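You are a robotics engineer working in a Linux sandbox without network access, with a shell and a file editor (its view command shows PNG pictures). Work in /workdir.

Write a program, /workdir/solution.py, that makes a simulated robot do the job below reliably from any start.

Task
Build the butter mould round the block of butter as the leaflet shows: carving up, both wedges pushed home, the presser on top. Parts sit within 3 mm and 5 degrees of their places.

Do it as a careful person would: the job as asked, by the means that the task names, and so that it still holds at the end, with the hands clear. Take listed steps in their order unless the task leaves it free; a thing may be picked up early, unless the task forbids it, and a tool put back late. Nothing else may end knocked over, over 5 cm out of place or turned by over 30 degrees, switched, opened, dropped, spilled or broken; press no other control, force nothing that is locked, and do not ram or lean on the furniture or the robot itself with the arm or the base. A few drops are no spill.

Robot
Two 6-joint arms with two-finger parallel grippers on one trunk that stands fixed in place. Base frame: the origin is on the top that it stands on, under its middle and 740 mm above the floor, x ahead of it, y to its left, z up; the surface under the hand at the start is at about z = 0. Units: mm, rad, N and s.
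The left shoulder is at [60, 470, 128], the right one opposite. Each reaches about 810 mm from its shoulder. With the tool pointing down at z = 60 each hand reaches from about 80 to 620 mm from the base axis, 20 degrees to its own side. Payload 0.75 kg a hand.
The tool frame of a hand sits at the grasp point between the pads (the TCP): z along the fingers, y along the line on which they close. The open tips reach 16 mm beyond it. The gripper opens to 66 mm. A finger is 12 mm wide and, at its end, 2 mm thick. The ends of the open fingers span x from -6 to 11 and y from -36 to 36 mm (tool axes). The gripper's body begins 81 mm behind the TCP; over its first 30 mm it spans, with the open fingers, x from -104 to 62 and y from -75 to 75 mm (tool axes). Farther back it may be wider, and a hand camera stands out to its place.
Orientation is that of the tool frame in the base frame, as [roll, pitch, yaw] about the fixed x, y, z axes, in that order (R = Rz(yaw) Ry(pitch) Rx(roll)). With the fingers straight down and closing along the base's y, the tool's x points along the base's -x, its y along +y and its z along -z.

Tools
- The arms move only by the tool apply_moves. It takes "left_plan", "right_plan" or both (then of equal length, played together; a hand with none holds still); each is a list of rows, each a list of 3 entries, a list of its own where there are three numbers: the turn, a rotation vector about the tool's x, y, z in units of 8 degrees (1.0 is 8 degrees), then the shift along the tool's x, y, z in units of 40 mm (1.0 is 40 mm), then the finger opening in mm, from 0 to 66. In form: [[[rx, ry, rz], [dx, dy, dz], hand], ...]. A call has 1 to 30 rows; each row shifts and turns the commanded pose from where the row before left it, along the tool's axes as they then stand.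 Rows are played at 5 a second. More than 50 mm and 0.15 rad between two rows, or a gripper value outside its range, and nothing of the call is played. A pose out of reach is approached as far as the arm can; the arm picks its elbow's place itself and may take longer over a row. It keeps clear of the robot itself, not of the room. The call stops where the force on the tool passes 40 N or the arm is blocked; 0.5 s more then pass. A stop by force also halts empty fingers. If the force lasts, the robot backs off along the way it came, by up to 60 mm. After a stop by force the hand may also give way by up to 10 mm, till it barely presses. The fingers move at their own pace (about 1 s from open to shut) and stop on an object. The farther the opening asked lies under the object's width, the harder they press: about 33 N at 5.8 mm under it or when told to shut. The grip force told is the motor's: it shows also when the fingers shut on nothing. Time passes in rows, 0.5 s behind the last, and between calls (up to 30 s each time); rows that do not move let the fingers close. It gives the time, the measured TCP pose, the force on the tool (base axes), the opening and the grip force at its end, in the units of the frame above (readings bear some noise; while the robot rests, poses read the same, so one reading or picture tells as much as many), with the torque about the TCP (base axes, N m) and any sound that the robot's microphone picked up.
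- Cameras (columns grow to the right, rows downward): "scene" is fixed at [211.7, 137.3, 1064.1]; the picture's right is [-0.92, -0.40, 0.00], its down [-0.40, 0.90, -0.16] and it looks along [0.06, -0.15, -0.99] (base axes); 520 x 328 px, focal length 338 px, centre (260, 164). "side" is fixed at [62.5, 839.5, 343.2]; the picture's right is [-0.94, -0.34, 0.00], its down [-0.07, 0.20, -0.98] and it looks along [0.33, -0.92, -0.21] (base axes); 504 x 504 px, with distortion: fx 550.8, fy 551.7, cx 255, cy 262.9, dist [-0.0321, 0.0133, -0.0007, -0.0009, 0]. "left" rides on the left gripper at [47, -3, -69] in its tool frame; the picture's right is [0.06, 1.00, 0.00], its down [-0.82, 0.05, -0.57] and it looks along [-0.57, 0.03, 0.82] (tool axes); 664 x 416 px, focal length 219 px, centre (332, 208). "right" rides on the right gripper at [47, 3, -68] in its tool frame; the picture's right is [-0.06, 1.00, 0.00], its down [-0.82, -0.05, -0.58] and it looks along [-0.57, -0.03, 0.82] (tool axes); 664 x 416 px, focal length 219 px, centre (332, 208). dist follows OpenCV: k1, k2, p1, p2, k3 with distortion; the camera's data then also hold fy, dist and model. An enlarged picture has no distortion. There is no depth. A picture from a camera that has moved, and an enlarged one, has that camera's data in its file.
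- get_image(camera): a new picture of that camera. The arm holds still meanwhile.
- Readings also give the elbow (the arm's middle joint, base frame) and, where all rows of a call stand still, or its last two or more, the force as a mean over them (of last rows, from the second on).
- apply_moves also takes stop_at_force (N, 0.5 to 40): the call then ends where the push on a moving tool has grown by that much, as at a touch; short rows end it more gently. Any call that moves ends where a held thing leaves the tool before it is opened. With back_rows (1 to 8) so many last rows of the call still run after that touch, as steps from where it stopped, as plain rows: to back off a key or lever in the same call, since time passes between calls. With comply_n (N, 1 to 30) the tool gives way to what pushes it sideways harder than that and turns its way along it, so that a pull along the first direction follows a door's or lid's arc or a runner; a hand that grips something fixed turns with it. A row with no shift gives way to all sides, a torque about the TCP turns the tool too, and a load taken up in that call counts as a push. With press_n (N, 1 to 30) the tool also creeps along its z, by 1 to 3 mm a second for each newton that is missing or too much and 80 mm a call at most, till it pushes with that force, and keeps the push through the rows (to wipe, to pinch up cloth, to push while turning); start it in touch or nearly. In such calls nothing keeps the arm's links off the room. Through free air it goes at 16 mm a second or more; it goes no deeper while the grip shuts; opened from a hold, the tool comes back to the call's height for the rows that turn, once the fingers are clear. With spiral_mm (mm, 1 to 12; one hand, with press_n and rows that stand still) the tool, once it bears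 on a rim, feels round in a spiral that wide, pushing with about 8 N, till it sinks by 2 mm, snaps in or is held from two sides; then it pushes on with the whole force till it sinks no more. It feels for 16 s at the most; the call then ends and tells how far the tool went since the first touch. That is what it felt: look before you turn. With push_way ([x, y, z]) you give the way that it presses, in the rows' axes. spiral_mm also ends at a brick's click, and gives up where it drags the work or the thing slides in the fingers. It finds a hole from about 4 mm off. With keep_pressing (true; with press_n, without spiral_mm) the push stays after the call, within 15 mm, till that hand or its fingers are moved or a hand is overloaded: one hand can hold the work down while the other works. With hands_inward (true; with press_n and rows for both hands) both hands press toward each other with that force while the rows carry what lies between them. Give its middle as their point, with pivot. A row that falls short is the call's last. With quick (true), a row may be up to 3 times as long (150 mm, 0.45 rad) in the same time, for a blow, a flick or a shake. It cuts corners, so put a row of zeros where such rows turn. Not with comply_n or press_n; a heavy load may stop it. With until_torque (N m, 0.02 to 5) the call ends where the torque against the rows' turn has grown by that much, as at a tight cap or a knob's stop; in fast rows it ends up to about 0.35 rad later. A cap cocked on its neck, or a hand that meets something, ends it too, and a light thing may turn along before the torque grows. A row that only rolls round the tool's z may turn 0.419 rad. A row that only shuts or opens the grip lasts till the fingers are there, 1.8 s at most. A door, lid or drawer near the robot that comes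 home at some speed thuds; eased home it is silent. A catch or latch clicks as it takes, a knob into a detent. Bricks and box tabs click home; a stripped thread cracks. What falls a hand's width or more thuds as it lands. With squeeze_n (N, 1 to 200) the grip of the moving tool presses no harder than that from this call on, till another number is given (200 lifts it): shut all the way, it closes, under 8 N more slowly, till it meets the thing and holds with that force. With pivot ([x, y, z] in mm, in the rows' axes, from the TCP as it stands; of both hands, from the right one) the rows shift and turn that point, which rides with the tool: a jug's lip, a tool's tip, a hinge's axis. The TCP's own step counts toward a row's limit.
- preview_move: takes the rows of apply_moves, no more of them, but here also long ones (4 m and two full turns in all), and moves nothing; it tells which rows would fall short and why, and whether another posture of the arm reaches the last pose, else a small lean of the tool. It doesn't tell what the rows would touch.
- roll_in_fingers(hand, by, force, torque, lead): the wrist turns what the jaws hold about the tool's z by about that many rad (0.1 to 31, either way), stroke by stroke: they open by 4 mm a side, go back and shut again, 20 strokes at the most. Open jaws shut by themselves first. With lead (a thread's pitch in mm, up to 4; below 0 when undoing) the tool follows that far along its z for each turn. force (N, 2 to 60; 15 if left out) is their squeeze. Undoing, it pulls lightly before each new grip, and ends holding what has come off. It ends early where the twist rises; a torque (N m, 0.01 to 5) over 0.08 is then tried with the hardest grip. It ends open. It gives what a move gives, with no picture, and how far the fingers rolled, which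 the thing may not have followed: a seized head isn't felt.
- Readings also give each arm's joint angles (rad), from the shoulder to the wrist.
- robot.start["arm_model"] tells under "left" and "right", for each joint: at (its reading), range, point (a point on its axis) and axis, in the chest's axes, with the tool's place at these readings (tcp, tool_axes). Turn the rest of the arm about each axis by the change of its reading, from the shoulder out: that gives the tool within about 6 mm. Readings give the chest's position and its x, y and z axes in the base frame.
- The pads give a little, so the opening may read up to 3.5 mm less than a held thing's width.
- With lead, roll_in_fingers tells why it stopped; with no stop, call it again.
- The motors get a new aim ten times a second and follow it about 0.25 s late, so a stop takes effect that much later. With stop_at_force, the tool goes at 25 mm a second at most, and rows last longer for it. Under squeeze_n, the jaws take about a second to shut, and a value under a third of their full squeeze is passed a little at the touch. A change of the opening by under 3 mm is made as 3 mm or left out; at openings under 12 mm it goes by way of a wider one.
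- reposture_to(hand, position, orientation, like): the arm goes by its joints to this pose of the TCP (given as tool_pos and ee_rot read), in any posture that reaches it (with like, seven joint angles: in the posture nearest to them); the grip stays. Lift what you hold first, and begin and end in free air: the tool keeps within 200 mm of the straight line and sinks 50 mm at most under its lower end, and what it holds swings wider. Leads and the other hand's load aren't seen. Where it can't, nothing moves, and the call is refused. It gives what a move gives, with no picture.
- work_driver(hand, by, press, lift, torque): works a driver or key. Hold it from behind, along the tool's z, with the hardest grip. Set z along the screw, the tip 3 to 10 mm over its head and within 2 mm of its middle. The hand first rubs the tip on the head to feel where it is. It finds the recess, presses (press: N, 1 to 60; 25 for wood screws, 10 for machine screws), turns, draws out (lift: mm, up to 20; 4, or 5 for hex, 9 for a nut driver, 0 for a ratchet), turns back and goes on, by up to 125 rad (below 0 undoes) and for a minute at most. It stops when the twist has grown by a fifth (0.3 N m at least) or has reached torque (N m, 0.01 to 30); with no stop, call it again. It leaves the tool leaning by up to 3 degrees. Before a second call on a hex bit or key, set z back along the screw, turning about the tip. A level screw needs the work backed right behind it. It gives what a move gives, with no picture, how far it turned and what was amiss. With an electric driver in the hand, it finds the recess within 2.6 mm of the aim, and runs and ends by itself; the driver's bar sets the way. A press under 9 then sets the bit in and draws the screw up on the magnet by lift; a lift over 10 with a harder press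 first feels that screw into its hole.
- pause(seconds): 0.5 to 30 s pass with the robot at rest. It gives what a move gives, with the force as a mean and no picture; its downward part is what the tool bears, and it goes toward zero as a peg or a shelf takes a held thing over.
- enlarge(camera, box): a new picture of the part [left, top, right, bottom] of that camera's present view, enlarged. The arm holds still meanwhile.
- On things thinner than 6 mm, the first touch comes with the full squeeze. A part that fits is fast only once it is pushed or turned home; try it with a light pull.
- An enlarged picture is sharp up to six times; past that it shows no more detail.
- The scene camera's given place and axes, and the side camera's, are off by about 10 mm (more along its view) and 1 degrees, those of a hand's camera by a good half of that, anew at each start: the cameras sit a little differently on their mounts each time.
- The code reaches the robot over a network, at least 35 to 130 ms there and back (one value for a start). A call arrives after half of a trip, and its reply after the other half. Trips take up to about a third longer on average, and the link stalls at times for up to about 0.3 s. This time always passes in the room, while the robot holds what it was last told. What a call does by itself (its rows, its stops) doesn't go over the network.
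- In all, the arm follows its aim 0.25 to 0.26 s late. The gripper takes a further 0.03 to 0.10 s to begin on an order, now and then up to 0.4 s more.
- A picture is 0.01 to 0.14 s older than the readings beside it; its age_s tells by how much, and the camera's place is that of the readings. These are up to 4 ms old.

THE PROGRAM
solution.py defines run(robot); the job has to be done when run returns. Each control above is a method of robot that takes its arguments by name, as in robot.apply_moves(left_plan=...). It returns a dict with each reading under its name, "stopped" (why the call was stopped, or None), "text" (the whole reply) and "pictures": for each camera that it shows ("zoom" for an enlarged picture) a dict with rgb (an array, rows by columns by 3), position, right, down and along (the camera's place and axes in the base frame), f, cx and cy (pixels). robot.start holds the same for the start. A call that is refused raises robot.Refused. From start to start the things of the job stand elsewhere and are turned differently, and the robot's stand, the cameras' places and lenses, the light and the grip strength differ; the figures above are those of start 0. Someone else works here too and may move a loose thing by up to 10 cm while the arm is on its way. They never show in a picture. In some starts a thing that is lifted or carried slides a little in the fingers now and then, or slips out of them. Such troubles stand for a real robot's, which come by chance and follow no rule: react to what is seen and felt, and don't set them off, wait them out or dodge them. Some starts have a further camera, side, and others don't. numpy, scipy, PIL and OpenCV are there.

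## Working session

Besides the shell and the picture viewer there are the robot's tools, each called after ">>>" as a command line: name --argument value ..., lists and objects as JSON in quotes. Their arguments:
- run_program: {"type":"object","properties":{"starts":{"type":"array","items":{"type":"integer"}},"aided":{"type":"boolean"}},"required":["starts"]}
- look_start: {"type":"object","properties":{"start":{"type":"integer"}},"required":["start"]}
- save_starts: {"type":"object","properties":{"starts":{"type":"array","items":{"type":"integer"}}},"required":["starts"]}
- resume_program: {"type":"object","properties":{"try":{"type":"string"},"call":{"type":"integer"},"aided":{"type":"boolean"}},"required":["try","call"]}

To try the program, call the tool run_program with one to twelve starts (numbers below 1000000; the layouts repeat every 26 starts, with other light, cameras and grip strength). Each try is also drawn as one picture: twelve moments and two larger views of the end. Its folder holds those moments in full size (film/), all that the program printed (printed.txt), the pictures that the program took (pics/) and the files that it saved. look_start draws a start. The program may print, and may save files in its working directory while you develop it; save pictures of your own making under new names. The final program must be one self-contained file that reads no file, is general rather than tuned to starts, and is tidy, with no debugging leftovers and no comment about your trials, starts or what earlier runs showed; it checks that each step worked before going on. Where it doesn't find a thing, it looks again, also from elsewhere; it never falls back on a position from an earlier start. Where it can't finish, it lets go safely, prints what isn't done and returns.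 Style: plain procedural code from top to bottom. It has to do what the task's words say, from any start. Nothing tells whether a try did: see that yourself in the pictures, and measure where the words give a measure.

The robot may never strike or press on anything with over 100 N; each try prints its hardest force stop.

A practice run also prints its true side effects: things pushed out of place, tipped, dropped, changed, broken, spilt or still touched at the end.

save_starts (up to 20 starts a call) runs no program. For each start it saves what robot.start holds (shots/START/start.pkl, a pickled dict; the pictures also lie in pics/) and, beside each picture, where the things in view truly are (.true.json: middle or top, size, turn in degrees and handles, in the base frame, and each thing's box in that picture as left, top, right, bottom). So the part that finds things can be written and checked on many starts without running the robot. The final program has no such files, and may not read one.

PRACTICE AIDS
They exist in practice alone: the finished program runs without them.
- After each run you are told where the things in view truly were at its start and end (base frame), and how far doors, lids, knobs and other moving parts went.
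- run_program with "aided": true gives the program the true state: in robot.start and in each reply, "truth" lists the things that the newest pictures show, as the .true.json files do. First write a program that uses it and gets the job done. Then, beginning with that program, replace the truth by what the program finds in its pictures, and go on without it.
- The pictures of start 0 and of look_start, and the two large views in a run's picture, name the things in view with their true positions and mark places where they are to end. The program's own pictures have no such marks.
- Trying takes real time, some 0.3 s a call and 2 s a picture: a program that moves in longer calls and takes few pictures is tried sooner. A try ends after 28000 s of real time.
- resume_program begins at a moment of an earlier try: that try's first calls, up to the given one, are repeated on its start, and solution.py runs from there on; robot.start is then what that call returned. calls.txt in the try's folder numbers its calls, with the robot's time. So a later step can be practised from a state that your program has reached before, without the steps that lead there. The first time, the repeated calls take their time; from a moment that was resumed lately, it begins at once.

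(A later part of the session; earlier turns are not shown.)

>>> run_program --starts '[306,308,309,310,312,313,314,315,316,317,318,319]'

```text
start 306: the program ran to its end; ended at 1042 s after 626 calls; force stops 0; side effects: none; picture: runs/051_start306/film.png
truly, at the start (base frame, mm): butter mould bed middle [360.0, 38.0, 32.0], turned 63.0 degrees; carved wheat plate middle [161.0, 21.0, 8.0], turned -88.0 degrees; block of cold butter middle [168.0, 340.0, 27.0], turned 40.0 degrees; grooved side board middle [383.0, 327.0, 61.0], turned -99.0 degrees; grooved side board middle [435.0, 319.0, 61.0], turned -99.0 degrees; end board middle [379.0, -234.0, 48.0], turned 13.0 degrees; end board middle [429.0, -222.0, 48.0], turned 13.0 degrees; wedge middle [424.0, -360.0, 57.0], turned -119.0 degrees; tie bar middle [193.0, -328.0, 8.0], turned 109.0 degrees; wedge middle [394.0, -414.0, 57.0], turned -119.0 degrees; tie bar middle [218.0, -433.0, 8.0], turned -178.0 degrees; presser middle [100.0, -125.0, 30.0], turned 4.0 degrees; short drying block middle [404.0, -228.0, 12.0], turned -77.0 degrees; long drying block middle [409.0, 323.0, 12.0], turned -99.0 degrees; butter slab middle [199.0, 300.0, 3.0], turned -121.0 degrees; wedge block middle [409.0, -387.0, 18.0], turned -119.0 degrees
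truly, at the end (base frame, mm): butter mould bed middle [362.0, 39.0, 32.0], turned 63.0 degrees; carved wheat plate middle [362.0, 39.0, 26.0], turned 63.0 degrees; block of cold butter middle [361.0, 39.0, 55.0], turned -117.0 degrees; grooved side board middle [394.0, 23.0, 65.0], turned -117.0 degrees; grooved side board middle [330.0, 55.0, 65.0], turned 63.0 degrees; end board middle [332.0, -20.0, 58.0], turned -117.0 degrees; end board middle [392.0, 97.0, 58.0], turned 63.0 degrees; wedge middle [319.0, 60.0, 67.0], turned -117.0 degrees; tie bar middle [398.0, 111.0, 105.0], turned 63.0 degrees; wedge middle [404.0, 17.0, 67.0], turned -117.0 degrees; tie bar middle [325.0, -32.0, 105.0], turned -117.0 degrees; presser middle [362.0, 39.0, 107.0], turned -117.0 degrees; butter slab middle [199.0, 300.0, 3.0], turned -121.0 degrees; wedge block middle [405.0, -386.0, 18.0], turned -119.0 degrees; long drying block middle [409.0, 323.0, 12.0], turned -99.0 degrees; short drying block middle [400.0, -229.0, 12.0], turned -77.0 degrees
c95 Trouble: the butter and the mould do not look as expected
c626 Done: the mould is built.
real 1302 s, cpu 190 s seated 11 looks 99

start 308: the program ran to its end; ended at 921 s after 615 calls; force stops 0; side effects: none; picture: runs/051_start308/film.png
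truly, at the start (base frame, mm): butter mould bed middle [395.0, -43.0, 32.0], turned 106.0 degrees; carved wheat plate middle [234.0, -62.0, 8.0], turned -84.0 degrees; block of cold butter middle [169.0, 303.0, 26.0], turned -147.0 degrees; grooved side board middle [389.0, 198.0, 61.0], turned -85.0 degrees; grooved side board middle [441.0, 203.0, 61.0], turned -85.0 degrees; end board middle [390.0, -301.0, 48.0], turned -2.0 degrees; end board middle [442.0, -303.0, 48.0], turned -2.0 degrees; wedge middle [346.0, -407.0, 57.0], turned -111.0 degrees; tie bar middle [213.0, -539.0, 8.0], turned 156.0 degrees; wedge middle [324.0, -465.0, 57.0], turned -111.0 degrees; tie bar middle [453.0, -570.0, 8.0], turned 66.0 degrees; presser middle [184.0, -236.0, 30.0], turned -110.0 degrees; short drying block middle [416.0, -302.0, 12.0], turned -92.0 degrees; wedge block middle [335.0, -436.0, 18.0], turned -111.0 degrees; long drying block middle [415.0, 201.0, 12.0], turned -85.0 degrees; butter slab middle [221.0, 236.0, 3.0], turned -107.0 degrees
truly, at the end (base frame, mm): butter mould bed middle [396.0, -42.0, 32.0], turned 106.0 degrees; carved wheat plate middle [395.0, -42.0, 26.0], turned 106.0 degrees; block of cold butter middle [394.0, -41.0, 55.0], turned 106.0 degrees; grooved side board middle [430.0, -32.0, 65.0], turned -74.0 degrees; grooved side board middle [361.0, -52.0, 65.0], turned 106.0 degrees; end board middle [414.0, -105.0, 58.0], turned 106.0 degrees; end board middle [377.0, 21.0, 58.0], turned -74.0 degrees; wedge middle [349.0, -55.0, 67.0], turned -74.0 degrees; tie bar middle [418.0, -119.0, 105.0], turned 106.0 degrees; wedge middle [441.0, -28.0, 67.0], turned -74.0 degrees; tie bar middle [373.0, 36.0, 105.0], turned -73.0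 degrees; presser middle [396.0, -42.0, 107.0], turned -74.0 degrees; wedge block middle [332.0, -436.0, 18.0], turned -111.0 degrees; butter slab middle [221.0, 236.0, 3.0], turned -107.0 degrees; short drying block middle [413.0, -303.0, 12.0], turned -92.0 degrees
c615 Done: the mould is built.
real 1108 s, cpu 102 s seated 11 looks 95

start 309: the program ran to its end; ended at 1271 s after 807 calls; force stops 0; side effects: none; picture: runs/051_start309/film.png
truly, at the start (base frame, mm): butter mould bed middle [360.0, 183.0, 32.0], turned 20.0 degrees; carved wheat plate middle [101.0, 220.0, 8.0], turned -86.0 degrees; block of cold butter middle [213.0, 559.0, 28.0], turned -66.0 degrees; grooved side board middle [350.0, 419.0, 61.0], turned -92.0 degrees; grooved side board middle [402.0, 417.0, 61.0], turned -92.0 degrees; end board middle [302.0, 7.0, 48.0], turned -5.0 degrees; end board middle [353.0, 2.0, 48.0], turned -5.0 degrees; wedge middle [435.0, -265.0, 57.0], turned -86.0 degrees; tie bar middle [234.0, -122.0, 8.0], turned -60.0 degrees; wedge middle [440.0, -327.0, 57.0], turned -86.0 degrees; tie bar middle [475.0, -142.0, 8.0], turned 90.0 degrees; presser middle [231.0, -237.0, 30.0], turned -31.0 degrees; short drying block middle [328.0, 4.0, 12.0], turned -95.0 degrees; long drying block middle [376.0, 418.0, 12.0], turned -92.0 degrees; leaflet middle [625.0, 193.0, 133.0], turned -87.0 degrees; butter slab middle [238.0, 494.0, 3.0], turned -101.0 degrees
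truly, at the end (base frame, mm): butter mould bed middle [360.0, 182.0, 32.0], turned 20.0 degrees; carved wheat plate middle [360.0, 182.0, 26.0], turned -160.0 degrees; block of cold butter middle [360.0, 182.0, 55.0], turned -160.0 degrees; grooved side board middle [372.0, 148.0, 65.0], turned -160.0 degrees; grooved side board middle [347.0, 215.0, 65.0], turned 20.0 degrees; end board middle [298.0, 159.0, 58.0], turned -160.0 degrees; end board middle [421.0, 204.0, 58.0], turned -160.0 degrees; wedge middle [376.0, 137.0, 67.0], turned 20.0 degrees; tie bar middle [434.0, 209.0, 105.0], turned -160.0 degrees; wedge middle [343.0, 227.0, 67.0], turned 20.0 degrees; tie bar middle [283.0, 154.0, 105.0], turned -160.0 degrees; presser middle [359.0, 182.0, 107.0], turned -160.0 degrees; butter slab middle [238.0, 494.0, 3.0], turned -101.0 degrees; long drying block middle [372.0, 418.0, 12.0], turned -92.0 degrees; wedge block middle [435.0, -296.0, 18.0], turned -86.0 degrees
c123 Trouble: the butter does not sit right
c807 Done: the mould is built.
real 1515 s, cpu 243 s seated 11 looks 117

start 310: the program ran to its end; ended at 960 s after 634 calls; force stops 0; side effects: none; picture: runs/051_start310/film.png
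truly, at the start (base frame, mm): butter mould bed middle [365.0, -54.0, 32.0], turned 161.0 degrees; carved wheat plate middle [133.0, 85.0, 8.0], turned 11.0 degrees; block of cold butter middle [221.0, 393.0, 27.0], turned -8.0 degrees; grooved side board middle [435.0, 187.0, 61.0], turned -84.0 degrees; grooved side board middle [487.0, 192.0, 61.0], turned -84.0 degrees; end board middle [303.0, -245.0, 48.0], turned 24.0 degrees; end board middle [350.0, -223.0, 48.0], turned 24.0 degrees; wedge middle [394.0, -346.0, 57.0], turned -84.0 degrees; tie bar middle [482.0, -317.0, 8.0], turned 8.0 degrees; wedge middle [401.0, -408.0, 57.0], turned -84.0 degrees; tie bar middle [134.0, -327.0, 8.0], turned -58.0 degrees; presser middle [88.0, -194.0, 30.0], turned 67.0 degrees; wedge block middle [397.0, -377.0, 18.0], turned -84.0 degrees; long drying block middle [461.0, 189.0, 12.0], turned -84.0 degrees; short drying block middle [326.0, -234.0, 12.0], turned -66.0 degrees; leaflet middle [639.0, -33.0, 133.0], turned -87.0 degrees
truly, at the end (base frame, mm): butter mould bed middle [366.0, -54.0, 32.0], turned 161.0 degrees; carved wheat plate middle [366.0, -55.0, 26.0], turned 161.0 degrees; block of cold butter middle [365.0, -54.0, 55.0], turned 161.0 degrees; grooved side board middle [353.0, -88.0, 65.0], turned 161.0 degrees; grooved side board middle [377.0, -20.0, 65.0], turned -19.0 degrees; end board middle [427.0, -75.0, 58.0], turned 161.0 degrees; end board middle [303.0, -32.0, 58.0], turned -19.0 degrees; wedge middle [382.0, -9.0, 67.0], turned -19.0 degrees; tie bar middle [441.0, -80.0, 105.0], turned -19.0 degrees; wedge middle [349.0, -99.0, 67.0], turned 161.0 degrees; tie bar middle [288.0, -27.0, 105.0], turned 161.0 degrees; presser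 middle [365.0, -53.0, 107.0], turned -19.0 degrees; butter slab middle [256.0, 328.0, 3.0], turned -104.0 degrees; wedge block middle [395.0, -377.0, 18.0], turned -83.0 degrees; short drying block middle [325.0, -234.0, 12.0], turned -66.0 degrees
c634 Done: the mould is built.
real 1143 s, cpu 125 s seated 11 looks 99

start 312: the program ran to its end; ended at 1178 s after 805 calls; force stops 0; side effects: none; picture: runs/051_start312/film.png
truly, at the start (base frame, mm): butter mould bed middle [389.0, -16.0, 32.0], turned -59.0 degrees; carved wheat plate middle [198.0, 61.0, 8.0], turned -96.0 degrees; block of cold butter middle [175.0, 280.0, 28.0], turned -65.0 degrees; grooved side board middle [407.0, 301.0, 61.0], turned -89.0 degrees; grooved side board middle [459.0, 302.0, 61.0], turned -89.0 degrees; end board middle [432.0, -210.0, 48.0], turned -5.0 degrees; end board middle [484.0, -214.0, 48.0], turned -5.0 degrees; wedge middle [285.0, -218.0, 57.0], turned -55.0 degrees; tie bar middle [201.0, -389.0, 8.0], turned 84.0 degrees; wedge middle [320.0, -269.0, 57.0], turned -55.0 degrees; tie bar middle [123.0, -236.0, 8.0], turned 18.0 degrees; presser middle [225.0, -98.0, 30.0], turned 84.0 degrees; wedge block middle [303.0, -243.0, 18.0], turned -55.0 degrees; short drying block middle [458.0, -212.0, 12.0], turned -95.0 degrees; long drying block middle [433.0, 302.0, 12.0], turned -89.0 degrees; butter slab middle [208.0, 283.0, 3.0], turned -91.0 degrees
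truly, at the end (base frame, mm): butter mould bed middle [391.0, -17.0, 32.0], turned -59.0 degrees; carved wheat plate middle [390.0, -17.0, 26.0], turned 121.0 degrees; block of cold butter middle [391.0, -17.0, 55.0], turned -60.0 degrees; grooved side board middle [421.0, 2.0, 65.0], turned -59.0 degrees; grooved side board middle [360.0, -35.0, 65.0], turned 121.0 degrees; end board middle [357.0, 40.0, 58.0], turned -59.0 degrees; end board middle [424.0, -72.0, 58.0], turned -59.0 degrees; wedge middle [432.0, 8.0, 67.0], turned -59.0 degrees; tie bar middle [349.0, 52.0, 105.0], turned -59.0 degrees; wedge middle [350.0, -42.0, 67.0], turned 121.0 degrees; tie bar middle [431.0, -85.0, 105.0], turned 121.0 degrees; presser middle [390.0, -17.0, 107.0], turned 121.0 degrees; butter slab middle [208.0, 283.0, 3.0], turned -91.0 degrees; wedge block middle [301.0, -246.0, 18.0], turned -55.0 degrees; long drying block middle [432.0, 302.0, 12.0], turned -89.0 degrees
c233   STOP 233 stopped in row 9 (right hand): the held thing left the tool; the commanded pose is now the measured one | t: 334.3 left
c233 Trouble: the end board slipped out of the right hand
c428 Trouble: the wedge does not sit right
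c455 Trouble: the left hand met something
c481 Trouble: the right hand did not get hold of the wedge
c805 Done: the mould is built.
real 1399 s, cpu 167 s seated 11 looks 108

start 313: the program ran to its end; ended at 1066 s after 687 calls; force stops 0; side effects: none; picture: runs/051_start313/film.png
truly, at the start (base frame, mm): butter mould bed middle [364.0, 99.0, 32.0], turned 127.0 degrees; carved wheat plate middle [205.0, 294.0, 8.0], turned -8.0 degrees; block of cold butter middle [216.0, 529.0, 28.0], turned -80.0 degrees; grooved side board middle [384.0, 419.0, 61.0], turned -110.0 degrees; grooved side board middle [433.0, 401.0, 61.0], turned -110.0 degrees; end board middle [333.0, -139.0, 48.0], turned 5.0 degrees; end board middle [385.0, -135.0, 48.0], turned 5.0 degrees; wedge middle [476.0, -253.0, 57.0], turned -100.0 degrees; tie bar middle [212.0, -306.0, 8.0], turned 33.0 degrees; wedge middle [465.0, -314.0, 57.0], turned -100.0 degrees; tie bar middle [136.0, -64.0, 8.0], turned 154.0 degrees; presser middle [128.0, 171.0, 30.0], turned -101.0 degrees; short drying block middle [359.0, -137.0, 12.0], turned -85.0 degrees; wedge block middle [470.0, -284.0, 18.0], turned -100.0 degrees; leaflet middle [610.0, 28.0, 133.0], turned -87.0 degrees; long drying block middle [409.0, 410.0, 12.0], turned -110.0 degrees
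truly, at the end (base frame, mm): butter mould bed middle [366.0, 98.0, 32.0], turned 127.0 degrees; carved wheat plate middle [366.0, 98.0, 26.0], turned -53.0 degrees; block of cold butter middle [366.0, 97.0, 55.0], turned -53.0 degrees; grooved side board middle [336.0, 77.0, 65.0], turned 126.0 degrees; grooved side board middle [394.0, 120.0, 65.0], turned -53.0 degrees; end board middle [327.0, 150.0, 58.0], turned 127.0 degrees; end board middle [404.0, 46.0, 58.0], turned -53.0 degrees; wedge middle [404.0, 126.0, 67.0], turned -53.0 degrees; tie bar middle [317.0, 164.0, 105.0], turned 127.0 degrees; wedge middle [328.0, 69.0, 67.0], turned -53.0 degrees; tie bar middle [413.0, 33.0, 105.0], turned -53.0 degrees; presser middle [365.0, 99.0, 107.0], turned 126.0 degrees; butter slab middle [217.0, 459.0, 3.0], turned -92.0 degrees; long drying block middle [405.0, 411.0, 12.0], turned -110.0 degrees; wedge block middle [469.0, -285.0, 18.0], turned -100.0 degrees
c92 Trouble: the left hand met something
c143 Trouble: the left hand met something
c687 Done: the mould is built.
real 1352 s, cpu 194 s seated 11 looks 93

start 314: the program ran to its end; ended at 979 s after 618 calls; force stops 0; side effects: none; picture: runs/051_start314/film.png
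truly, at the start (base frame, mm): butter mould bed middle [316.0, -48.0, 32.0], turned -88.0 degrees; carved wheat plate middle [126.0, 22.0, 8.0], turned -72.0 degrees; block of cold butter middle [249.0, 391.0, 28.0], turned 46.0 degrees; grooved side board middle [380.0, 233.0, 61.0], turned -93.0 degrees; grooved side board middle [432.0, 231.0, 61.0], turned -93.0 degrees; end board middle [325.0, -252.0, 48.0], turned -9.0 degrees; end board middle [377.0, -260.0, 48.0], turned -9.0 degrees; wedge middle [363.0, -420.0, 57.0], turned -106.0 degrees; tie bar middle [456.0, -358.0, 8.0], turned -28.0 degrees; wedge middle [346.0, -480.0, 57.0], turned -106.0 degrees; tie bar middle [182.0, -379.0, 8.0], turned -178.0 degrees; presser middle [171.0, -216.0, 30.0], turned -95.0 degrees; wedge block middle [354.0, -450.0, 18.0], turned -106.0 degrees; short drying block middle [351.0, -256.0, 12.0], turned -99.0 degrees; leaflet middle [579.0, -34.0, 133.0], turned -92.0 degrees; long drying block middle [406.0, 232.0, 12.0], turned -93.0 degrees
truly, at the end (base frame, mm): butter mould bed middle [317.0, -50.0, 32.0], turned -88.0 degrees; carved wheat plate middle [317.0, -49.0, 26.0], turned -87.0 degrees; block of cold butter middle [317.0, -50.0, 55.0], turned 92.0 degrees; grooved side board middle [353.0, -48.0, 65.0], turned -88.0 degrees; grooved side board middle [282.0, -51.0, 65.0], turned 92.0 degrees; end board middle [315.0, 16.0, 58.0], turned 93.0 degrees; end board middle [320.0, -115.0, 58.0], turned -88.0 degrees; wedge middle [269.0, -53.0, 67.0], turned -88.0 degrees; tie bar middle [313.0, 32.0, 105.0], turned -88.0 degrees; wedge middle [365.0, -47.0, 67.0], turned -88.0 degrees; tie bar middle [321.0, -129.0, 105.0], turned 92.0 degrees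; presser middle [317.0, -48.0, 107.0], turned 93.0 degrees; wedge block middle [353.0, -450.0, 18.0], turned -107.0 degrees; butter slab middle [268.0, 354.0, 3.0], turned -82.0 degrees; short drying block middle [348.0, -256.0, 12.0], turned -99.0 degrees; long drying block middle [404.0, 233.0, 12.0], turned -93.0 degrees
c100 Trouble: the butter does not sit right
c618 Done: the mould is built.
real 1108 s, cpu 108 s seated 11 looks 96

start 315: the program ran to its end; ended at 1381 s after 824 calls; force stops 0; side effects: none; picture: runs/051_start315/film.png
truly, at the start (base frame, mm): butter mould bed middle [394.0, -76.0, 32.0], turned 172.0 degrees; carved wheat plate middle [143.0, -14.0, 8.0], turned 118.0 degrees; block of cold butter middle [182.0, 284.0, 28.0], turned -130.0 degrees; grooved side board middle [416.0, 227.0, 61.0], turned -63.0 degrees; grooved side board middle [463.0, 251.0, 61.0], turned -63.0 degrees; end board middle [329.0, -229.0, 48.0], turned -18.0 degrees; end board middle [378.0, -245.0, 48.0], turned -18.0 degrees; wedge middle [480.0, -391.0, 57.0], turned -105.0 degrees; tie bar middle [192.0, -206.0, 8.0], turned 150.0 degrees; wedge middle [463.0, -451.0, 57.0], turned -105.0 degrees; tie bar middle [189.0, -341.0, 8.0], turned -83.0 degrees; presser middle [336.0, -454.0, 30.0], turned 168.0 degrees; short drying block middle [353.0, -237.0, 12.0], turned -108.0 degrees; wedge block middle [471.0, -421.0, 18.0], turned -105.0 degrees; long drying block middle [439.0, 239.0, 12.0], turned -63.0 degrees; butter slab middle [211.0, 287.0, 3.0], turned -108.0 degrees
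truly, at the end (base frame, mm): butter mould bed middle [394.0, -76.0, 32.0], turned 172.0 degrees; carved wheat plate middle [393.0, -76.0, 26.0], turned -8.0 degrees; block of cold butter middle [394.0, -76.0, 55.0], turned 172.0 degrees; grooved side board middle [398.0, -40.0, 65.0], turned -8.0 degrees; grooved side board middle [388.0, -111.0, 65.0], turned 172.0 degrees; end board middle [458.0, -85.0, 58.0], turned -8.0 degrees; end board middle [328.0, -66.0, 58.0], turned 172.0 degrees; wedge middle [401.0, -28.0, 67.0], turned -8.0 degrees; tie bar middle [313.0, -65.0, 105.0], turned 172.0 degrees; wedge middle [387.0, -123.0, 67.0], turned 172.0 degrees; tie bar middle [473.0, -87.0, 105.0], turned 172.0 degrees; presser middle [395.0, -77.0, 107.0], turned 172.0 degrees; butter slab middle [211.0, 287.0, 3.0], turned -108.0 degrees; wedge block middle [471.0, -421.0, 18.0], turned -106.0 degrees; short drying block middle [350.0, -239.0, 12.0], turned -108.0 degrees
c121   STOP 121 stopped in row 8 (left hand): the held thing left the tool; the commanded pose is now the measured one | t: 211.1 left_
c121 Trouble: the side board slipped out of the left hand
c274 Trouble: the side board is not where it was
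c297 Trouble: the side board is not where it was
c383 Trouble: no clear way for the left hand
c384 Trouble: no clear way for the left hand
c385 Trouble: no clear way for the left hand
c386 Trouble: no clear way for the left hand
c824 Done: the mould is built.
real 1598 s, cpu 230 s seated 11 looks 117

start 316: the program ran to its end; ended at 910 s after 538 calls; force stops 0; side effects: none; picture: runs/051_start316/film.png
truly, at the start (base frame, mm): butter mould bed middle [220.0, -32.0, 32.0], turned -172.0 degrees; carved wheat plate middle [224.0, 122.0, 8.0], turned 175.0 degrees; block of cold butter middle [252.0, 345.0, 28.0], turned -174.0 degrees; grooved side board middle [389.0, 290.0, 61.0], turned -101.0 degrees; grooved side board middle [440.0, 280.0, 61.0], turned -101.0 degrees; end board middle [284.0, -243.0, 48.0], turned 3.0 degrees; end board middle [336.0, -240.0, 48.0], turned 3.0 degrees; wedge middle [443.0, -267.0, 57.0], turned -62.0 degrees; tie bar middle [348.0, -400.0, 8.0], turned 172.0 degrees; wedge middle [472.0, -322.0, 57.0], turned -62.0 degrees; tie bar middle [226.0, -372.0, 8.0], turned 57.0 degrees; presser middle [446.0, -91.0, 30.0], turned 40.0 degrees; short drying block middle [310.0, -241.0, 12.0], turned -87.0 degrees; wedge block middle [458.0, -295.0, 18.0], turned -62.0 degrees; long drying block middle [415.0, 285.0, 12.0], turned -101.0 degrees; butter slab middle [283.0, 326.0, 3.0], turned -84.0 degrees
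truly, at the end (base frame, mm): butter mould bed middle [220.0, -32.0, 32.0], turned -172.0 degrees; carved wheat plate middle [221.0, -31.0, 26.0], turned 8.0 degrees; block of cold butter middle [220.0, -32.0, 55.0], turned 8.0 degrees; grooved side board middle [225.0, -67.0, 65.0], turned -172.0 degrees; grooved side board middle [215.0, 4.0, 65.0], turned 8.0 degrees; end board middle [285.0, -22.0, 58.0], turned -172.0 degrees; end board middle [156.0, -41.0, 58.0], turned 8.0 degrees; wedge middle [228.0, -79.0, 67.0], turned -172.0 degrees; tie bar middle [140.0, -43.0, 105.0], turned 8.0 degrees; wedge middle [213.0, 16.0, 67.0], turned -172.0 degrees; tie bar middle [299.0, -21.0, 105.0], turned 8.0 degrees; presser middle [220.0, -32.0, 107.0], turned 8.0 degrees; butter slab middle [283.0, 326.0, 3.0], turned -84.0 degrees; short drying block middle [309.0, -242.0, 12.0], turned -87.0 degrees; long drying block middle [413.0, 285.0, 12.0], turned -101.0 degrees; wedge block middle [456.0, -296.0, 18.0], turned -62.0 degrees
c538 Done: the mould is built.
real 1078 s, cpu 125 s seated 11 looks 89

start 317: the program ran to its end; ended at 892 s after 586 calls; force stops 0; side effects: none; picture: runs/051_start317/film.png
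truly, at the start (base frame, mm): butter mould bed middle [257.0, 56.0, 32.0], turned -78.0 degrees; carved wheat plate middle [240.0, 285.0, 8.0], turned 49.0 degrees; block of cold butter middle [226.0, 490.0, 28.0], turned -132.0 degrees; grooved side board middle [409.0, 255.0, 61.0], turned -79.0 degrees; grooved side board middle [460.0, 264.0, 61.0], turned -79.0 degrees; end board middle [378.0, -137.0, 48.0], turned 10.0 degrees; end board middle [429.0, -128.0, 48.0], turned 10.0 degrees; wedge middle [401.0, -235.0, 57.0], turned -88.0 degrees; tie bar middle [573.0, -169.0, 8.0], turned -88.0 degrees; wedge middle [403.0, -297.0, 57.0], turned -88.0 degrees; tie bar middle [149.0, -132.0, 8.0], turned -17.0 degrees; presser middle [283.0, -308.0, 30.0], turned 97.0 degrees; long drying block middle [434.0, 259.0, 12.0], turned -79.0 degrees; wedge block middle [402.0, -266.0, 18.0], turned -88.0 degrees; leaflet middle [615.0, 161.0, 133.0], turned -90.0 degrees; short drying block middle [403.0, -132.0, 12.0], turned -80.0 degrees
truly, at the end (base frame, mm): butter mould bed middle [257.0, 53.0, 32.0], turned -78.0 degrees; carved wheat plate middle [258.0, 53.0, 26.0], turned -78.0 degrees; block of cold butter middle [257.0, 54.0, 55.0], turned 102.0 degrees; grooved side board middle [222.0, 46.0, 65.0], turned 102.0 degrees; grooved side board middle [292.0, 61.0, 65.0], turned -78.0 degrees; end board middle [244.0, 118.0, 58.0], turned 102.0 degrees; end board middle [271.0, -10.0, 58.0], turned -78.0 degrees; wedge middle [305.0, 62.0, 67.0], turned 102.0 degrees; tie bar middle [273.0, -24.0, 105.0], turned -78.0 degrees; wedge middle [210.0, 44.0, 67.0], turned 102.0 degrees; tie bar middle [241.0, 133.0, 105.0], turned -78.0 degrees; presser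 middle [258.0, 54.0, 107.0], turned -78.0 degrees; butter slab middle [271.0, 470.0, 3.0], turned -100.0 degrees; wedge block middle [400.0, -267.0, 18.0], turned -89.0 degrees; long drying block middle [432.0, 259.0, 12.0], turned -79.0 degrees
c586 Done: the mould is built.
real 1116 s, cpu 149 s seated 11 looks 91

start 318: the program ran to its end; ended at 905 s after 563 calls; force stops 0; side effects: none; picture: runs/051_start318/film.png
truly, at the start (base frame, mm): butter mould bed middle [169.0, -33.0, 32.0], turned -99.0 degrees; carved wheat plate middle [247.0, 159.0, 8.0], turned -91.0 degrees; block of cold butter middle [238.0, 418.0, 26.0], turned -165.0 degrees; grooved side board middle [443.0, 289.0, 61.0], turned -85.0 degrees; grooved side board middle [494.0, 293.0, 61.0], turned -85.0 degrees; end board middle [354.0, -181.0, 48.0], turned 22.0 degrees; end board middle [402.0, -161.0, 48.0], turned 22.0 degrees; wedge middle [365.0, -327.0, 57.0], turned -102.0 degrees; tie bar middle [429.0, -491.0, 8.0], turned 48.0 degrees; wedge middle [352.0, -387.0, 57.0], turned -102.0 degrees; tie bar middle [324.0, -502.0, 8.0], turned 39.0 degrees; presser middle [229.0, -271.0, 30.0], turned 66.0 degrees; short drying block middle [378.0, -171.0, 12.0], turned -68.0 degrees; wedge block middle [358.0, -357.0, 18.0], turned -102.0 degrees; leaflet middle [651.0, -36.0, 133.0], turned -89.0 degrees; long drying block middle [469.0, 291.0, 12.0], turned -85.0 degrees
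truly, at the end (base frame, mm): butter mould bed middle [169.0, -33.0, 32.0], turned -99.0 degrees; carved wheat plate middle [169.0, -34.0, 26.0], turned 80.0 degrees; block of cold butter middle [167.0, -33.0, 55.0], turned -100.0 degrees; grooved side board middle [134.0, -27.0, 65.0], turned 81.0 degrees; grooved side board middle [205.0, -38.0, 65.0], turned -99.0 degrees; end board middle [180.0, 31.0, 58.0], turned -99.0 degrees; end board middle [158.0, -97.0, 58.0], turned 81.0 degrees; wedge middle [217.0, -40.0, 67.0], turned 81.0 degrees; tie bar middle [182.0, 47.0, 105.0], turned -99.0 degrees; wedge middle [122.0, -25.0, 67.0], turned -99.0 degrees; tie bar middle [157.0, -111.0, 105.0], turned 81.0 degrees; presser middle [169.0, -34.0, 107.0], turned 81.0 degrees; butter slab middle [312.0, 377.0, 3.0], turned -93.0 degrees; wedge block middle [356.0, -357.0, 18.0], turned -102.0 degrees; long drying block middle [466.0, 291.0, 12.0], turned -85.0 degrees
c563 Done: the mould is built.
real 1040 s, cpu 104 s seated 11 looks 89

start 319: the program ran to its end; ended at 831 s after 541 calls; force stops 0; side effects: none; picture: runs/051_start319/film.png
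truly, at the start (base frame, mm): butter mould bed middle [365.0, -117.0, 32.0], turned 142.0 degrees; carved wheat plate middle [135.0, 73.0, 8.0], turned 28.0 degrees; block of cold butter middle [188.0, 318.0, 28.0], turned 58.0 degrees; grooved side board middle [376.0, 234.0, 61.0], turned -107.0 degrees; grooved side board middle [426.0, 219.0, 61.0], turned -107.0 degrees; end board middle [426.0, -329.0, 48.0], turned 15.0 degrees; end board middle [476.0, -316.0, 48.0], turned 15.0 degrees; wedge middle [420.0, -436.0, 57.0], turned -75.0 degrees; tie bar middle [185.0, -267.0, 8.0], turned 140.0 degrees; wedge middle [435.0, -496.0, 57.0], turned -75.0 degrees; tie bar middle [494.0, -596.0, 8.0], turned 108.0 degrees; presser middle [216.0, -537.0, 30.0], turned 47.0 degrees; wedge block middle [427.0, -466.0, 18.0], turned -75.0 degrees; long drying block middle [401.0, 226.0, 12.0], turned -107.0 degrees; short drying block middle [451.0, -323.0, 12.0], turned -75.0 degrees; leaflet middle [640.0, -26.0, 133.0], turned -95.0 degrees
truly, at the end (base frame, mm): butter mould bed middle [367.0, -119.0, 32.0], turned 143.0 degrees; carved wheat plate middle [368.0, -119.0, 26.0], turned 143.0 degrees; block of cold butter middle [368.0, -119.0, 55.0], turned -37.0 degrees; grooved side board middle [345.0, -147.0, 65.0], turned 143.0 degrees; grooved side board middle [389.0, -90.0, 65.0], turned -37.0 degrees; end board middle [316.0, -79.0, 58.0], turned -37.0 degrees; end board middle [419.0, -158.0, 58.0], turned -37.0 degrees; wedge middle [396.0, -81.0, 67.0], turned -37.0 degrees; tie bar middle [432.0, -167.0, 105.0], turned 142.0 degrees; wedge middle [338.0, -157.0, 67.0], turned -37.0 degrees; tie bar middle [304.0, -70.0, 105.0], turned 143.0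 degrees; presser middle [366.0, -120.0, 107.0], turned 143.0 degrees; butter slab middle [232.0, 302.0, 3.0], turned -113.0 degrees; wedge block middle [426.0, -466.0, 18.0], turned -75.0 degrees; short drying block middle [448.0, -324.0, 12.0], turned -75.0 degrees; long drying block middle [400.0, 227.0, 12.0], turned -107.0 degrees
c541 Done: the mould is built.
real 1011 s, cpu 96 s seated 11 looks 86
```

```bash
cd /workdir && cp -r src bak/src_051; for s in 309 314; do echo == $s; grep -n "Trouble" -B7 -A9 runs/051_start$s/log.txt | cut -c1-170 | head -24; done; echo == 313;  grep -n "Trouble" -B4 -A3 runs/051_start313/log.txt | cut -c1-170
```

```text
== 309
27-      misfit 1.3 1.5 [-0.4 -0.5 1.0|1.0 -0.0 -0.6]
28-  look013 c114  0.89 v0.92,0.90 go 1.8-2 2.5-3 1.8-1 1.1-0 0.7-0
29-      misfit 1.0 0.8 [0.5 0.8 -0.2|0.3 0.4 0.0]
30-  look014 c117  0.92 v0.93,0.93 go 0.8+2
31-      misfit 0.8 2.2 [0.5 0.1 1.7|-0.2 0.3 0.4]
32-  look015 c123  0.98 v0.97,0.93 go 2.2+0 0.9+2
33-      misfit 2.5 0.1 [-0.7 1.8 0.0|0.0 0.0 0.5]
34:Trouble: the butter does not sit right
35-SEARCH scene camera 2 missing [] ('leaflet', '[613.0 202.2 -0.0|0.0 -0.0 -86.0]') ('slab', '[221.0 496.7 -0.0|-0.0 0.0 -99.9]')
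36-PLAN c136 butter left 0.2 at[ 0.  0. 33.] z[-0. -0. -1.] x[1. 0. 0.] 12s
37-  look016 c140  0.97 v0.95 l[0.1 -0.1 0.6|0.2 -0.4 -0.0] go
38-  look017 c143  0.98 v0.96 go 1.8+1 0.9+0
39-  look018 c146  0.97 v0.97 go 1.4-1 0.8-1
40-  look019 c158  0.88 v0.96,0.87 l[-0.4 0.5 0.1|0.3 -0.1 0.1] r[1.4 -0.3 0.7|0.0 -0.1 -0.1] g[-0.0 -0.0 -0.2|-0.1 0.4 -0.2] go 1.4+1 0.7-0 4.0-5
41-  look020 c165  0.95 v0.97,0.91 go 1.3+0 1.9-0 1.9-0 1.6-1 0.3+0
42-      misfit 0.2 1.0 [0.2 0.1 -0.6|-0.1 0.4 0.0]
43-  look021 c168  0.97 v0.97,0.95 go 0.7+2
== 314
19-  look010 c83  0.82 v0.95,0.88 l[1.2 -0.2 -0.1|0.5 0.3 -0.2] r[1.6 0.3 -0.2|0.0 -0.2 0.0] g[-0.1 0.0 -0.2|-0.2 0.2 -0.4] go 1.8-1 1.6-0 0.5+0 1.7-2
20-  look011 c89  0.92 v0.93,0.94 go 1.4-0 1.3-2 1.9-1 0.6-0
21-      misfit 1.2 1.7 [-1.1 0.3 0.9|-0.1 0.7 0.0]
22-  look012 c94  0.92 v0.95,0.93 go 1.9+1 2.0+1 1.1+2
23-      misfit 1.1 0.6 [0.2 -0.9 0.4|-0.3 0.1 -0.2]
24-  look013 c100  0.94 v0.97,0.92 go 1.0+1 0.8+1
25-      misfit 2.7 0.4 [0.6 -2.4 0.1|-0.4 0.2 -0.1]
26:Trouble: the butter does not sit right
27-SEARCH scene camera 1 missing [] ('slab', '[273.5 353.7 -0.0|-0.0 -0.0 -82.6]')
28-PLAN c112 butter right 0.2 at[ 0. -0. 33.] z[-0.  0. -1.] x[-1.  0. -0.] 12s
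29-  look014 c115  0.98 v0.96 r[0.3 -0.5 0.0|-0.4 -0.2 -0.0] go
30-  look015 c117  0.98 v0.96 go 1.0+0
31-  look016 c120  0.97 v0.98 go 1.7+2 0.9-1
32-  look017 c130  0.92 v0.95,0.92 r[-0.3 -0.0 0.2|-0.0 -0.1 -0.1] l[0.4 -0.3 -0.3|0.4 0.0 -0.2] g[0.5 -0.1 0.6|-0.1 -0.1 0.2] go 0.6-1 3.1-6
33-  look018 c138  0.96 v0.97,0.95 go 0.7+2 1.7-3 1.6-3 2.8+1 1.4+0 0.9+0
34-      misfit 0.6 1.2 [0.5 0.2 0.9|0.4 0.1 0.1]
35-  look019 c141  0.95 v0.95,0.94 go 1.3+3
== 313
19-  look007 c85  0.96 v0.96 l[0.1 0.7 1.6|-0.0 0.0 -0.0] go
20-  look008 c87  0.86 v0.86 go 0.8+1
21-  look009 c89  0.79 v0.79 go 0.7+1
22-  SHORT 90 left  row 1 (row 1: the arm would meet the robot's body; short by 4.0 mm and 0.0 rad)
23:Trouble: the left hand met something
24-SEARCH scene camera 3 missing ['butter', 'slab'] ('leaflet', '[607.4 25.9 0.0|0.0 -0.0 -87.0]')
25-SEARCH left camera 2 missing ['butter'] ('slab', '[215.3 457.6 -0.0|0.0 0.0 -92.1]')
26-SEARCH right camera 1 missing ['butter']
--
29-  look010 c135  0.76 v0.76 l[-0.3 -0.2 1.9|0.0 -0.1 -0.0] go 2.1+4 5.2-4
30-  look011 c138  0.85 v0.85 go 1.9-0 1.0-2
31-  look012 c140  0.79 v0.79 go 1.4-0
32-  SHORT 141 left  row 1 (row 1: the arm would meet the robot's body; short by 5.0 mm and 0.0 rad)
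33:Trouble: the left hand met something
34-LOSTAT butter [215.4 530.4 3.4|0.5 -0.5 -80.1] from [215.4 530.5 1.1|-0.8 1.4 -79.9]
35-LOCATE c169 butter 0.47 3 [212.9 493.1  63.9] yaw 174 tilt 87 z 2..126 8s
36-LOCATE c191 butter 0.62 4 [215.2 527.3  28.8] yaw -80 tilt 0 z 7..51 9s
```

```bash
cd /workdir && echo == 315; grep -n "Trouble" -B4 -A4 runs/051_start315/log.txt | cut -c1-170
```

```text
== 315
32-  look016 c111  0.93 v0.97 l[-0.3 1.0 1.9|-0.3 -0.2 -0.1] go
33-  look017 c113  0.95 v0.98 go 0.5-0
34-  look018 c115  0.95 v0.97 go 1.3-0
35-  STOP 121 stopped in row 8 (left hand): the held thing left the tool; the commanded pose is now the measured one | t: 211.1 left_tool_pos: [363.6, 160.9, 149.0] left_
36:Trouble: the side board slipped out of the left hand
37-LOSTAT side board 1 [364.7 127.1 65.2|0.3 1.7 -92.6] from [420.4 221.4 8.0|-0.0 0.0 -63.7]
38-SEARCH scene camera 1 missing [] ('slab', '[215.8 283.5 -0.0|0.0 0.0 -108.6]')
39-LOCATE c149 side board 1 0.85 3 [384.8 206.7  25.3] yaw -58 tilt 72 z 1..47 5s
40-LOCATE c171 side board 1 0.81 4 [385.1 207.   25. ] yaw -58 tilt 72 z 0..47 8s
--
63-  look033 c266  0.92 v0.99,0.93 go 1.6+3 0.8+1 2.2-0
64-      misfit 0.5 0.0 [0.3 -0.1 -0.0|-0.3 -0.0 0.2]
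65-PLAN c266 side board 2 right 4.0 at[22.  0. 76.] z[-0.5 -0.  -0.9] x[ 0.9  0.  -0.5] FROM at[-22.  -0.  72.] z[ 0.3 -0.  -0.9] x[0.9 0.  0.3] [200.0 0.0 110.0|-0.0 -0.
66-  look034 c272 FAILED 0.33 v0.55 / 0.34 v0.55 / 0.33 v0.55 l[0.0 0.0 0.0|0.0 -0.0 0.0] go
67:Trouble: the side board is not where it was
68-  look035 c289  0.94 v0.90,0.90 l[0.1 -0.4 -0.9|0.2 -0.1 0.1] r[-0.3 -0.1 0.1|0.2 -0.1 -0.2] go 0.8+0
69-  look036 c291  0.85 v0.91,0.94 go
70-      misfit 1.2 0.3 [-0.5 0.7 0.1|0.4 -0.0 0.3]
71-PLAN c291 side board 2 right 4.4 at[22.  0. 76.] z[-0.5  0.  -0.9] x[-0.9  0.   0.5] FROM at[-22.   0.  72.] z[ 0.5  0.  -0.9] x[-0.9  0.  -0.5] [200.0 0.0 110.0|-0.0 
72-  look037 c295 FAILED 0.20 v0.62 / 0.20 v0.62 / 0.14 v0.61 l[-0.0 0.0 0.0|-0.0 0.0 0.0] go
73:Trouble: the side board is not where it was
74-LOSTAT side board 2 [466.0 245.6 8.0|0.1 -0.1 -63.6] from [466.0 245.6 8.0|0.1 -0.1 -63.6]
75-LOCATE c323 side board 2 0.96 3 [471.3 248.6  60.9] yaw -63 tilt 9 z 8..113 6s
76-LOCATE c346 side board 2 0.82 4 [471.3 248.9  60.6] yaw -64 tilt 9 z 8..113 7s
77-  look038 c350  0.94 v0.89,0.93 l[0.4 -0.8 -0.9|0.3 -0.0 0.1] r[-0.2 -0.1 -0.3|0.2 -0.1 -0.2] go 0.4-0
--
84-  look043 c372  0.91 v0.91 r[-0.8 -0.5 0.9|-0.1 -0.0 -0.1] g[0.5 0.1 0.4|0.3 0.3 0.1] go 1.4+0 3.0-5
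85-  look044 c375  0.88 v0.90 go 3.2+3 0.5-1
86-  look045 c377  0.89 v0.91 go 0.7+0
87-  ROUTE left None 6.0s
88:Trouble: no clear way for the left hand
89-  look046 c384  0.87 v0.87 go 0.7+0 2.6+3
90-  ROUTE left None 3.9s
91:Trouble: no clear way for the left hand
92-  look047 c385  0.88 v0.88 go
93-  ROUTE left None 4.8s
94:Trouble: no clear way for the left hand
95-  look048 c386  0.89 v0.89 go
96-  ROUTE left None 3.6s
97:Trouble: no clear way for the left hand
98-  look049 c387  0.89 v0.89 go
99-  ROUTE left 3 3.1s
100-  look050 c402  0.90 v0.90 l[0.0 -0.2 -0.9|0.2 -0.1 -0.0] g[0.0 -0.1 0.8|0.4 -0.1 -0.1] go
101-  look051 c403  0.74 v0.90 go
```

```bash
cd /workdir && sed -n 17,50p runs/051_start313/log.txt | cut -c1-190; ls runs/051_start313/*.pkl | tr '\n' ' '; sed -n 88,92p runs/051_start313/calls.txt | cut -c1-400
```

```text
      misfit 0.6 0.3 [-0.5 0.0 -0.1|0.2 -0.2 0.1]
PLAN c80 butter left 1.5 at[ 0.  0. 33.] z[ 0.3 -0.1 -0.9] x[-0.9  0.  -0.3] 31s
  look007 c85  0.96 v0.96 l[0.1 0.7 1.6|-0.0 0.0 -0.0] go
  look008 c87  0.86 v0.86 go 0.8+1
  look009 c89  0.79 v0.79 go 0.7+1
  SHORT 90 left  row 1 (row 1: the arm would meet the robot's body; short by 4.0 mm and 0.0 rad)
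Trouble: the left hand met something
SEARCH scene camera 3 missing ['butter', 'slab'] ('leaflet', '[607.4 25.9 0.0|0.0 -0.0 -87.0]')
SEARCH left camera 2 missing ['butter'] ('slab', '[215.3 457.6 -0.0|0.0 0.0 -92.1]')
SEARCH right camera 1 missing ['butter']
SEARCH left camera 1 missing [] ('butter', '[215.4 530.5 1.1|-0.8 1.4 -79.9]')
PLAN c131 butter left 1.4 at[ 0. -0. 33.] z[ 0.2 -0.1 -1. ] x[1.  0.  0.2] 25s
  look010 c135  0.76 v0.76 l[-0.3 -0.2 1.9|0.0 -0.1 -0.0] go 2.1+4 5.2-4
  look011 c138  0.85 v0.85 go 1.9-0 1.0-2
  look012 c140  0.79 v0.79 go 1.4-0
  SHORT 141 left  row 1 (row 1: the arm would meet the robot's body; short by 5.0 mm and 0.0 rad)
Trouble: the left hand met something
LOSTAT butter [215.4 530.4 3.4|0.5 -0.5 -80.1] from [215.4 530.5 1.1|-0.8 1.4 -79.9]
LOCATE c169 butter 0.47 3 [212.9 493.1  63.9] yaw 174 tilt 87 z 2..126 8s
LOCATE c191 butter 0.62 4 [215.2 527.3  28.8] yaw -80 tilt 0 z 7..51 9s
PLAN c191 butter left 2.4 at[-0. -0. 33.] z[-0.2 -0.2 -1. ] x[-1.   0.   0.2] 36s
  look013 c195  0.85 v0.85 l[-0.8 -0.5 -0.8|0.2 -0.1 0.0] go 0.7+4 3.5-3
  look014 c197  0.95 v0.95 go 1.3-1
  look015 c199  0.97 v0.97 go 1.0+1
  look016 c210  0.38 v0.58,0.72 / 0.42 v0.63,0.74 / 0.47 v0.65,0.78 / 0.54 v0.70,0.80 l[0.3 -0.5 -1.6|0.3 0.1 0.1] r[0.1 0.4 -0.8|-0.1 -0.0 -0.1] g[-1.1 0.3 5.9|0.7 -6.8 -1.7] go 1.7+0 0.6-0
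  look017 c218  0.84 v0.89,0.85 go 1.1+1 1.4+0 2.1-0 1.4-1 1.3-1 1.6-1
      misfit 4.3 5.2 [-1.2 -3.4 -2.3|-5.8 -0.3 0.5]
  look018 c226  0.92 v0.94,0.88 go 2.1+1 1.1-1 1.4+1 1.4+0 1.4-0 1.4-3
      misfit 1.5 3.1 [-0.9 -1.2 -2.4|-0.9 0.3 0.1]
  look019 c230  0.93 v0.94,0.90 go 1.4+0 0.7-1
      misfit 0.7 1.0 [-0.5 -0.4 -0.2|-0.3 0.6 0.0]
  look020 c233  0.84 v0.93,0.81 go 1.3+1
      misfit 1.2 0.8 [1.1 -0.0 -0.2|0.5 -0.4 0.2]
  look021 c239  0.91 v0.97,0.85 go 0.6+0 1.0+2
runs/051_start313/locate169.pkl runs/051_start313/locate191.pkl runs/051_start313/looks.pkl runs/051_start313/state042.pkl runs/051_start313/state080.pkl runs/051_start313/state092.pkl runs/051_start313/state131.pkl runs/051_start313/state143.pkl runs/051_start313/state191.pkl runs/051_start313/state239.pkl runs/051_start313/state287.pkl runs/051_start313/state338.pkl runs/051_start313/state387.pkl runs/051_start313/state430.pkl runs/051_start313/state489.pkl runs/051_start313/state550.pkl runs/051_start313/state605.pkl runs/051_start313/state647.pkl 88 121.7 s apply_moves
89 121.8 s enlarge
90 122.6 s apply_moves
91 123.4 s apply_moves
92 125.5 s apply_moves
```

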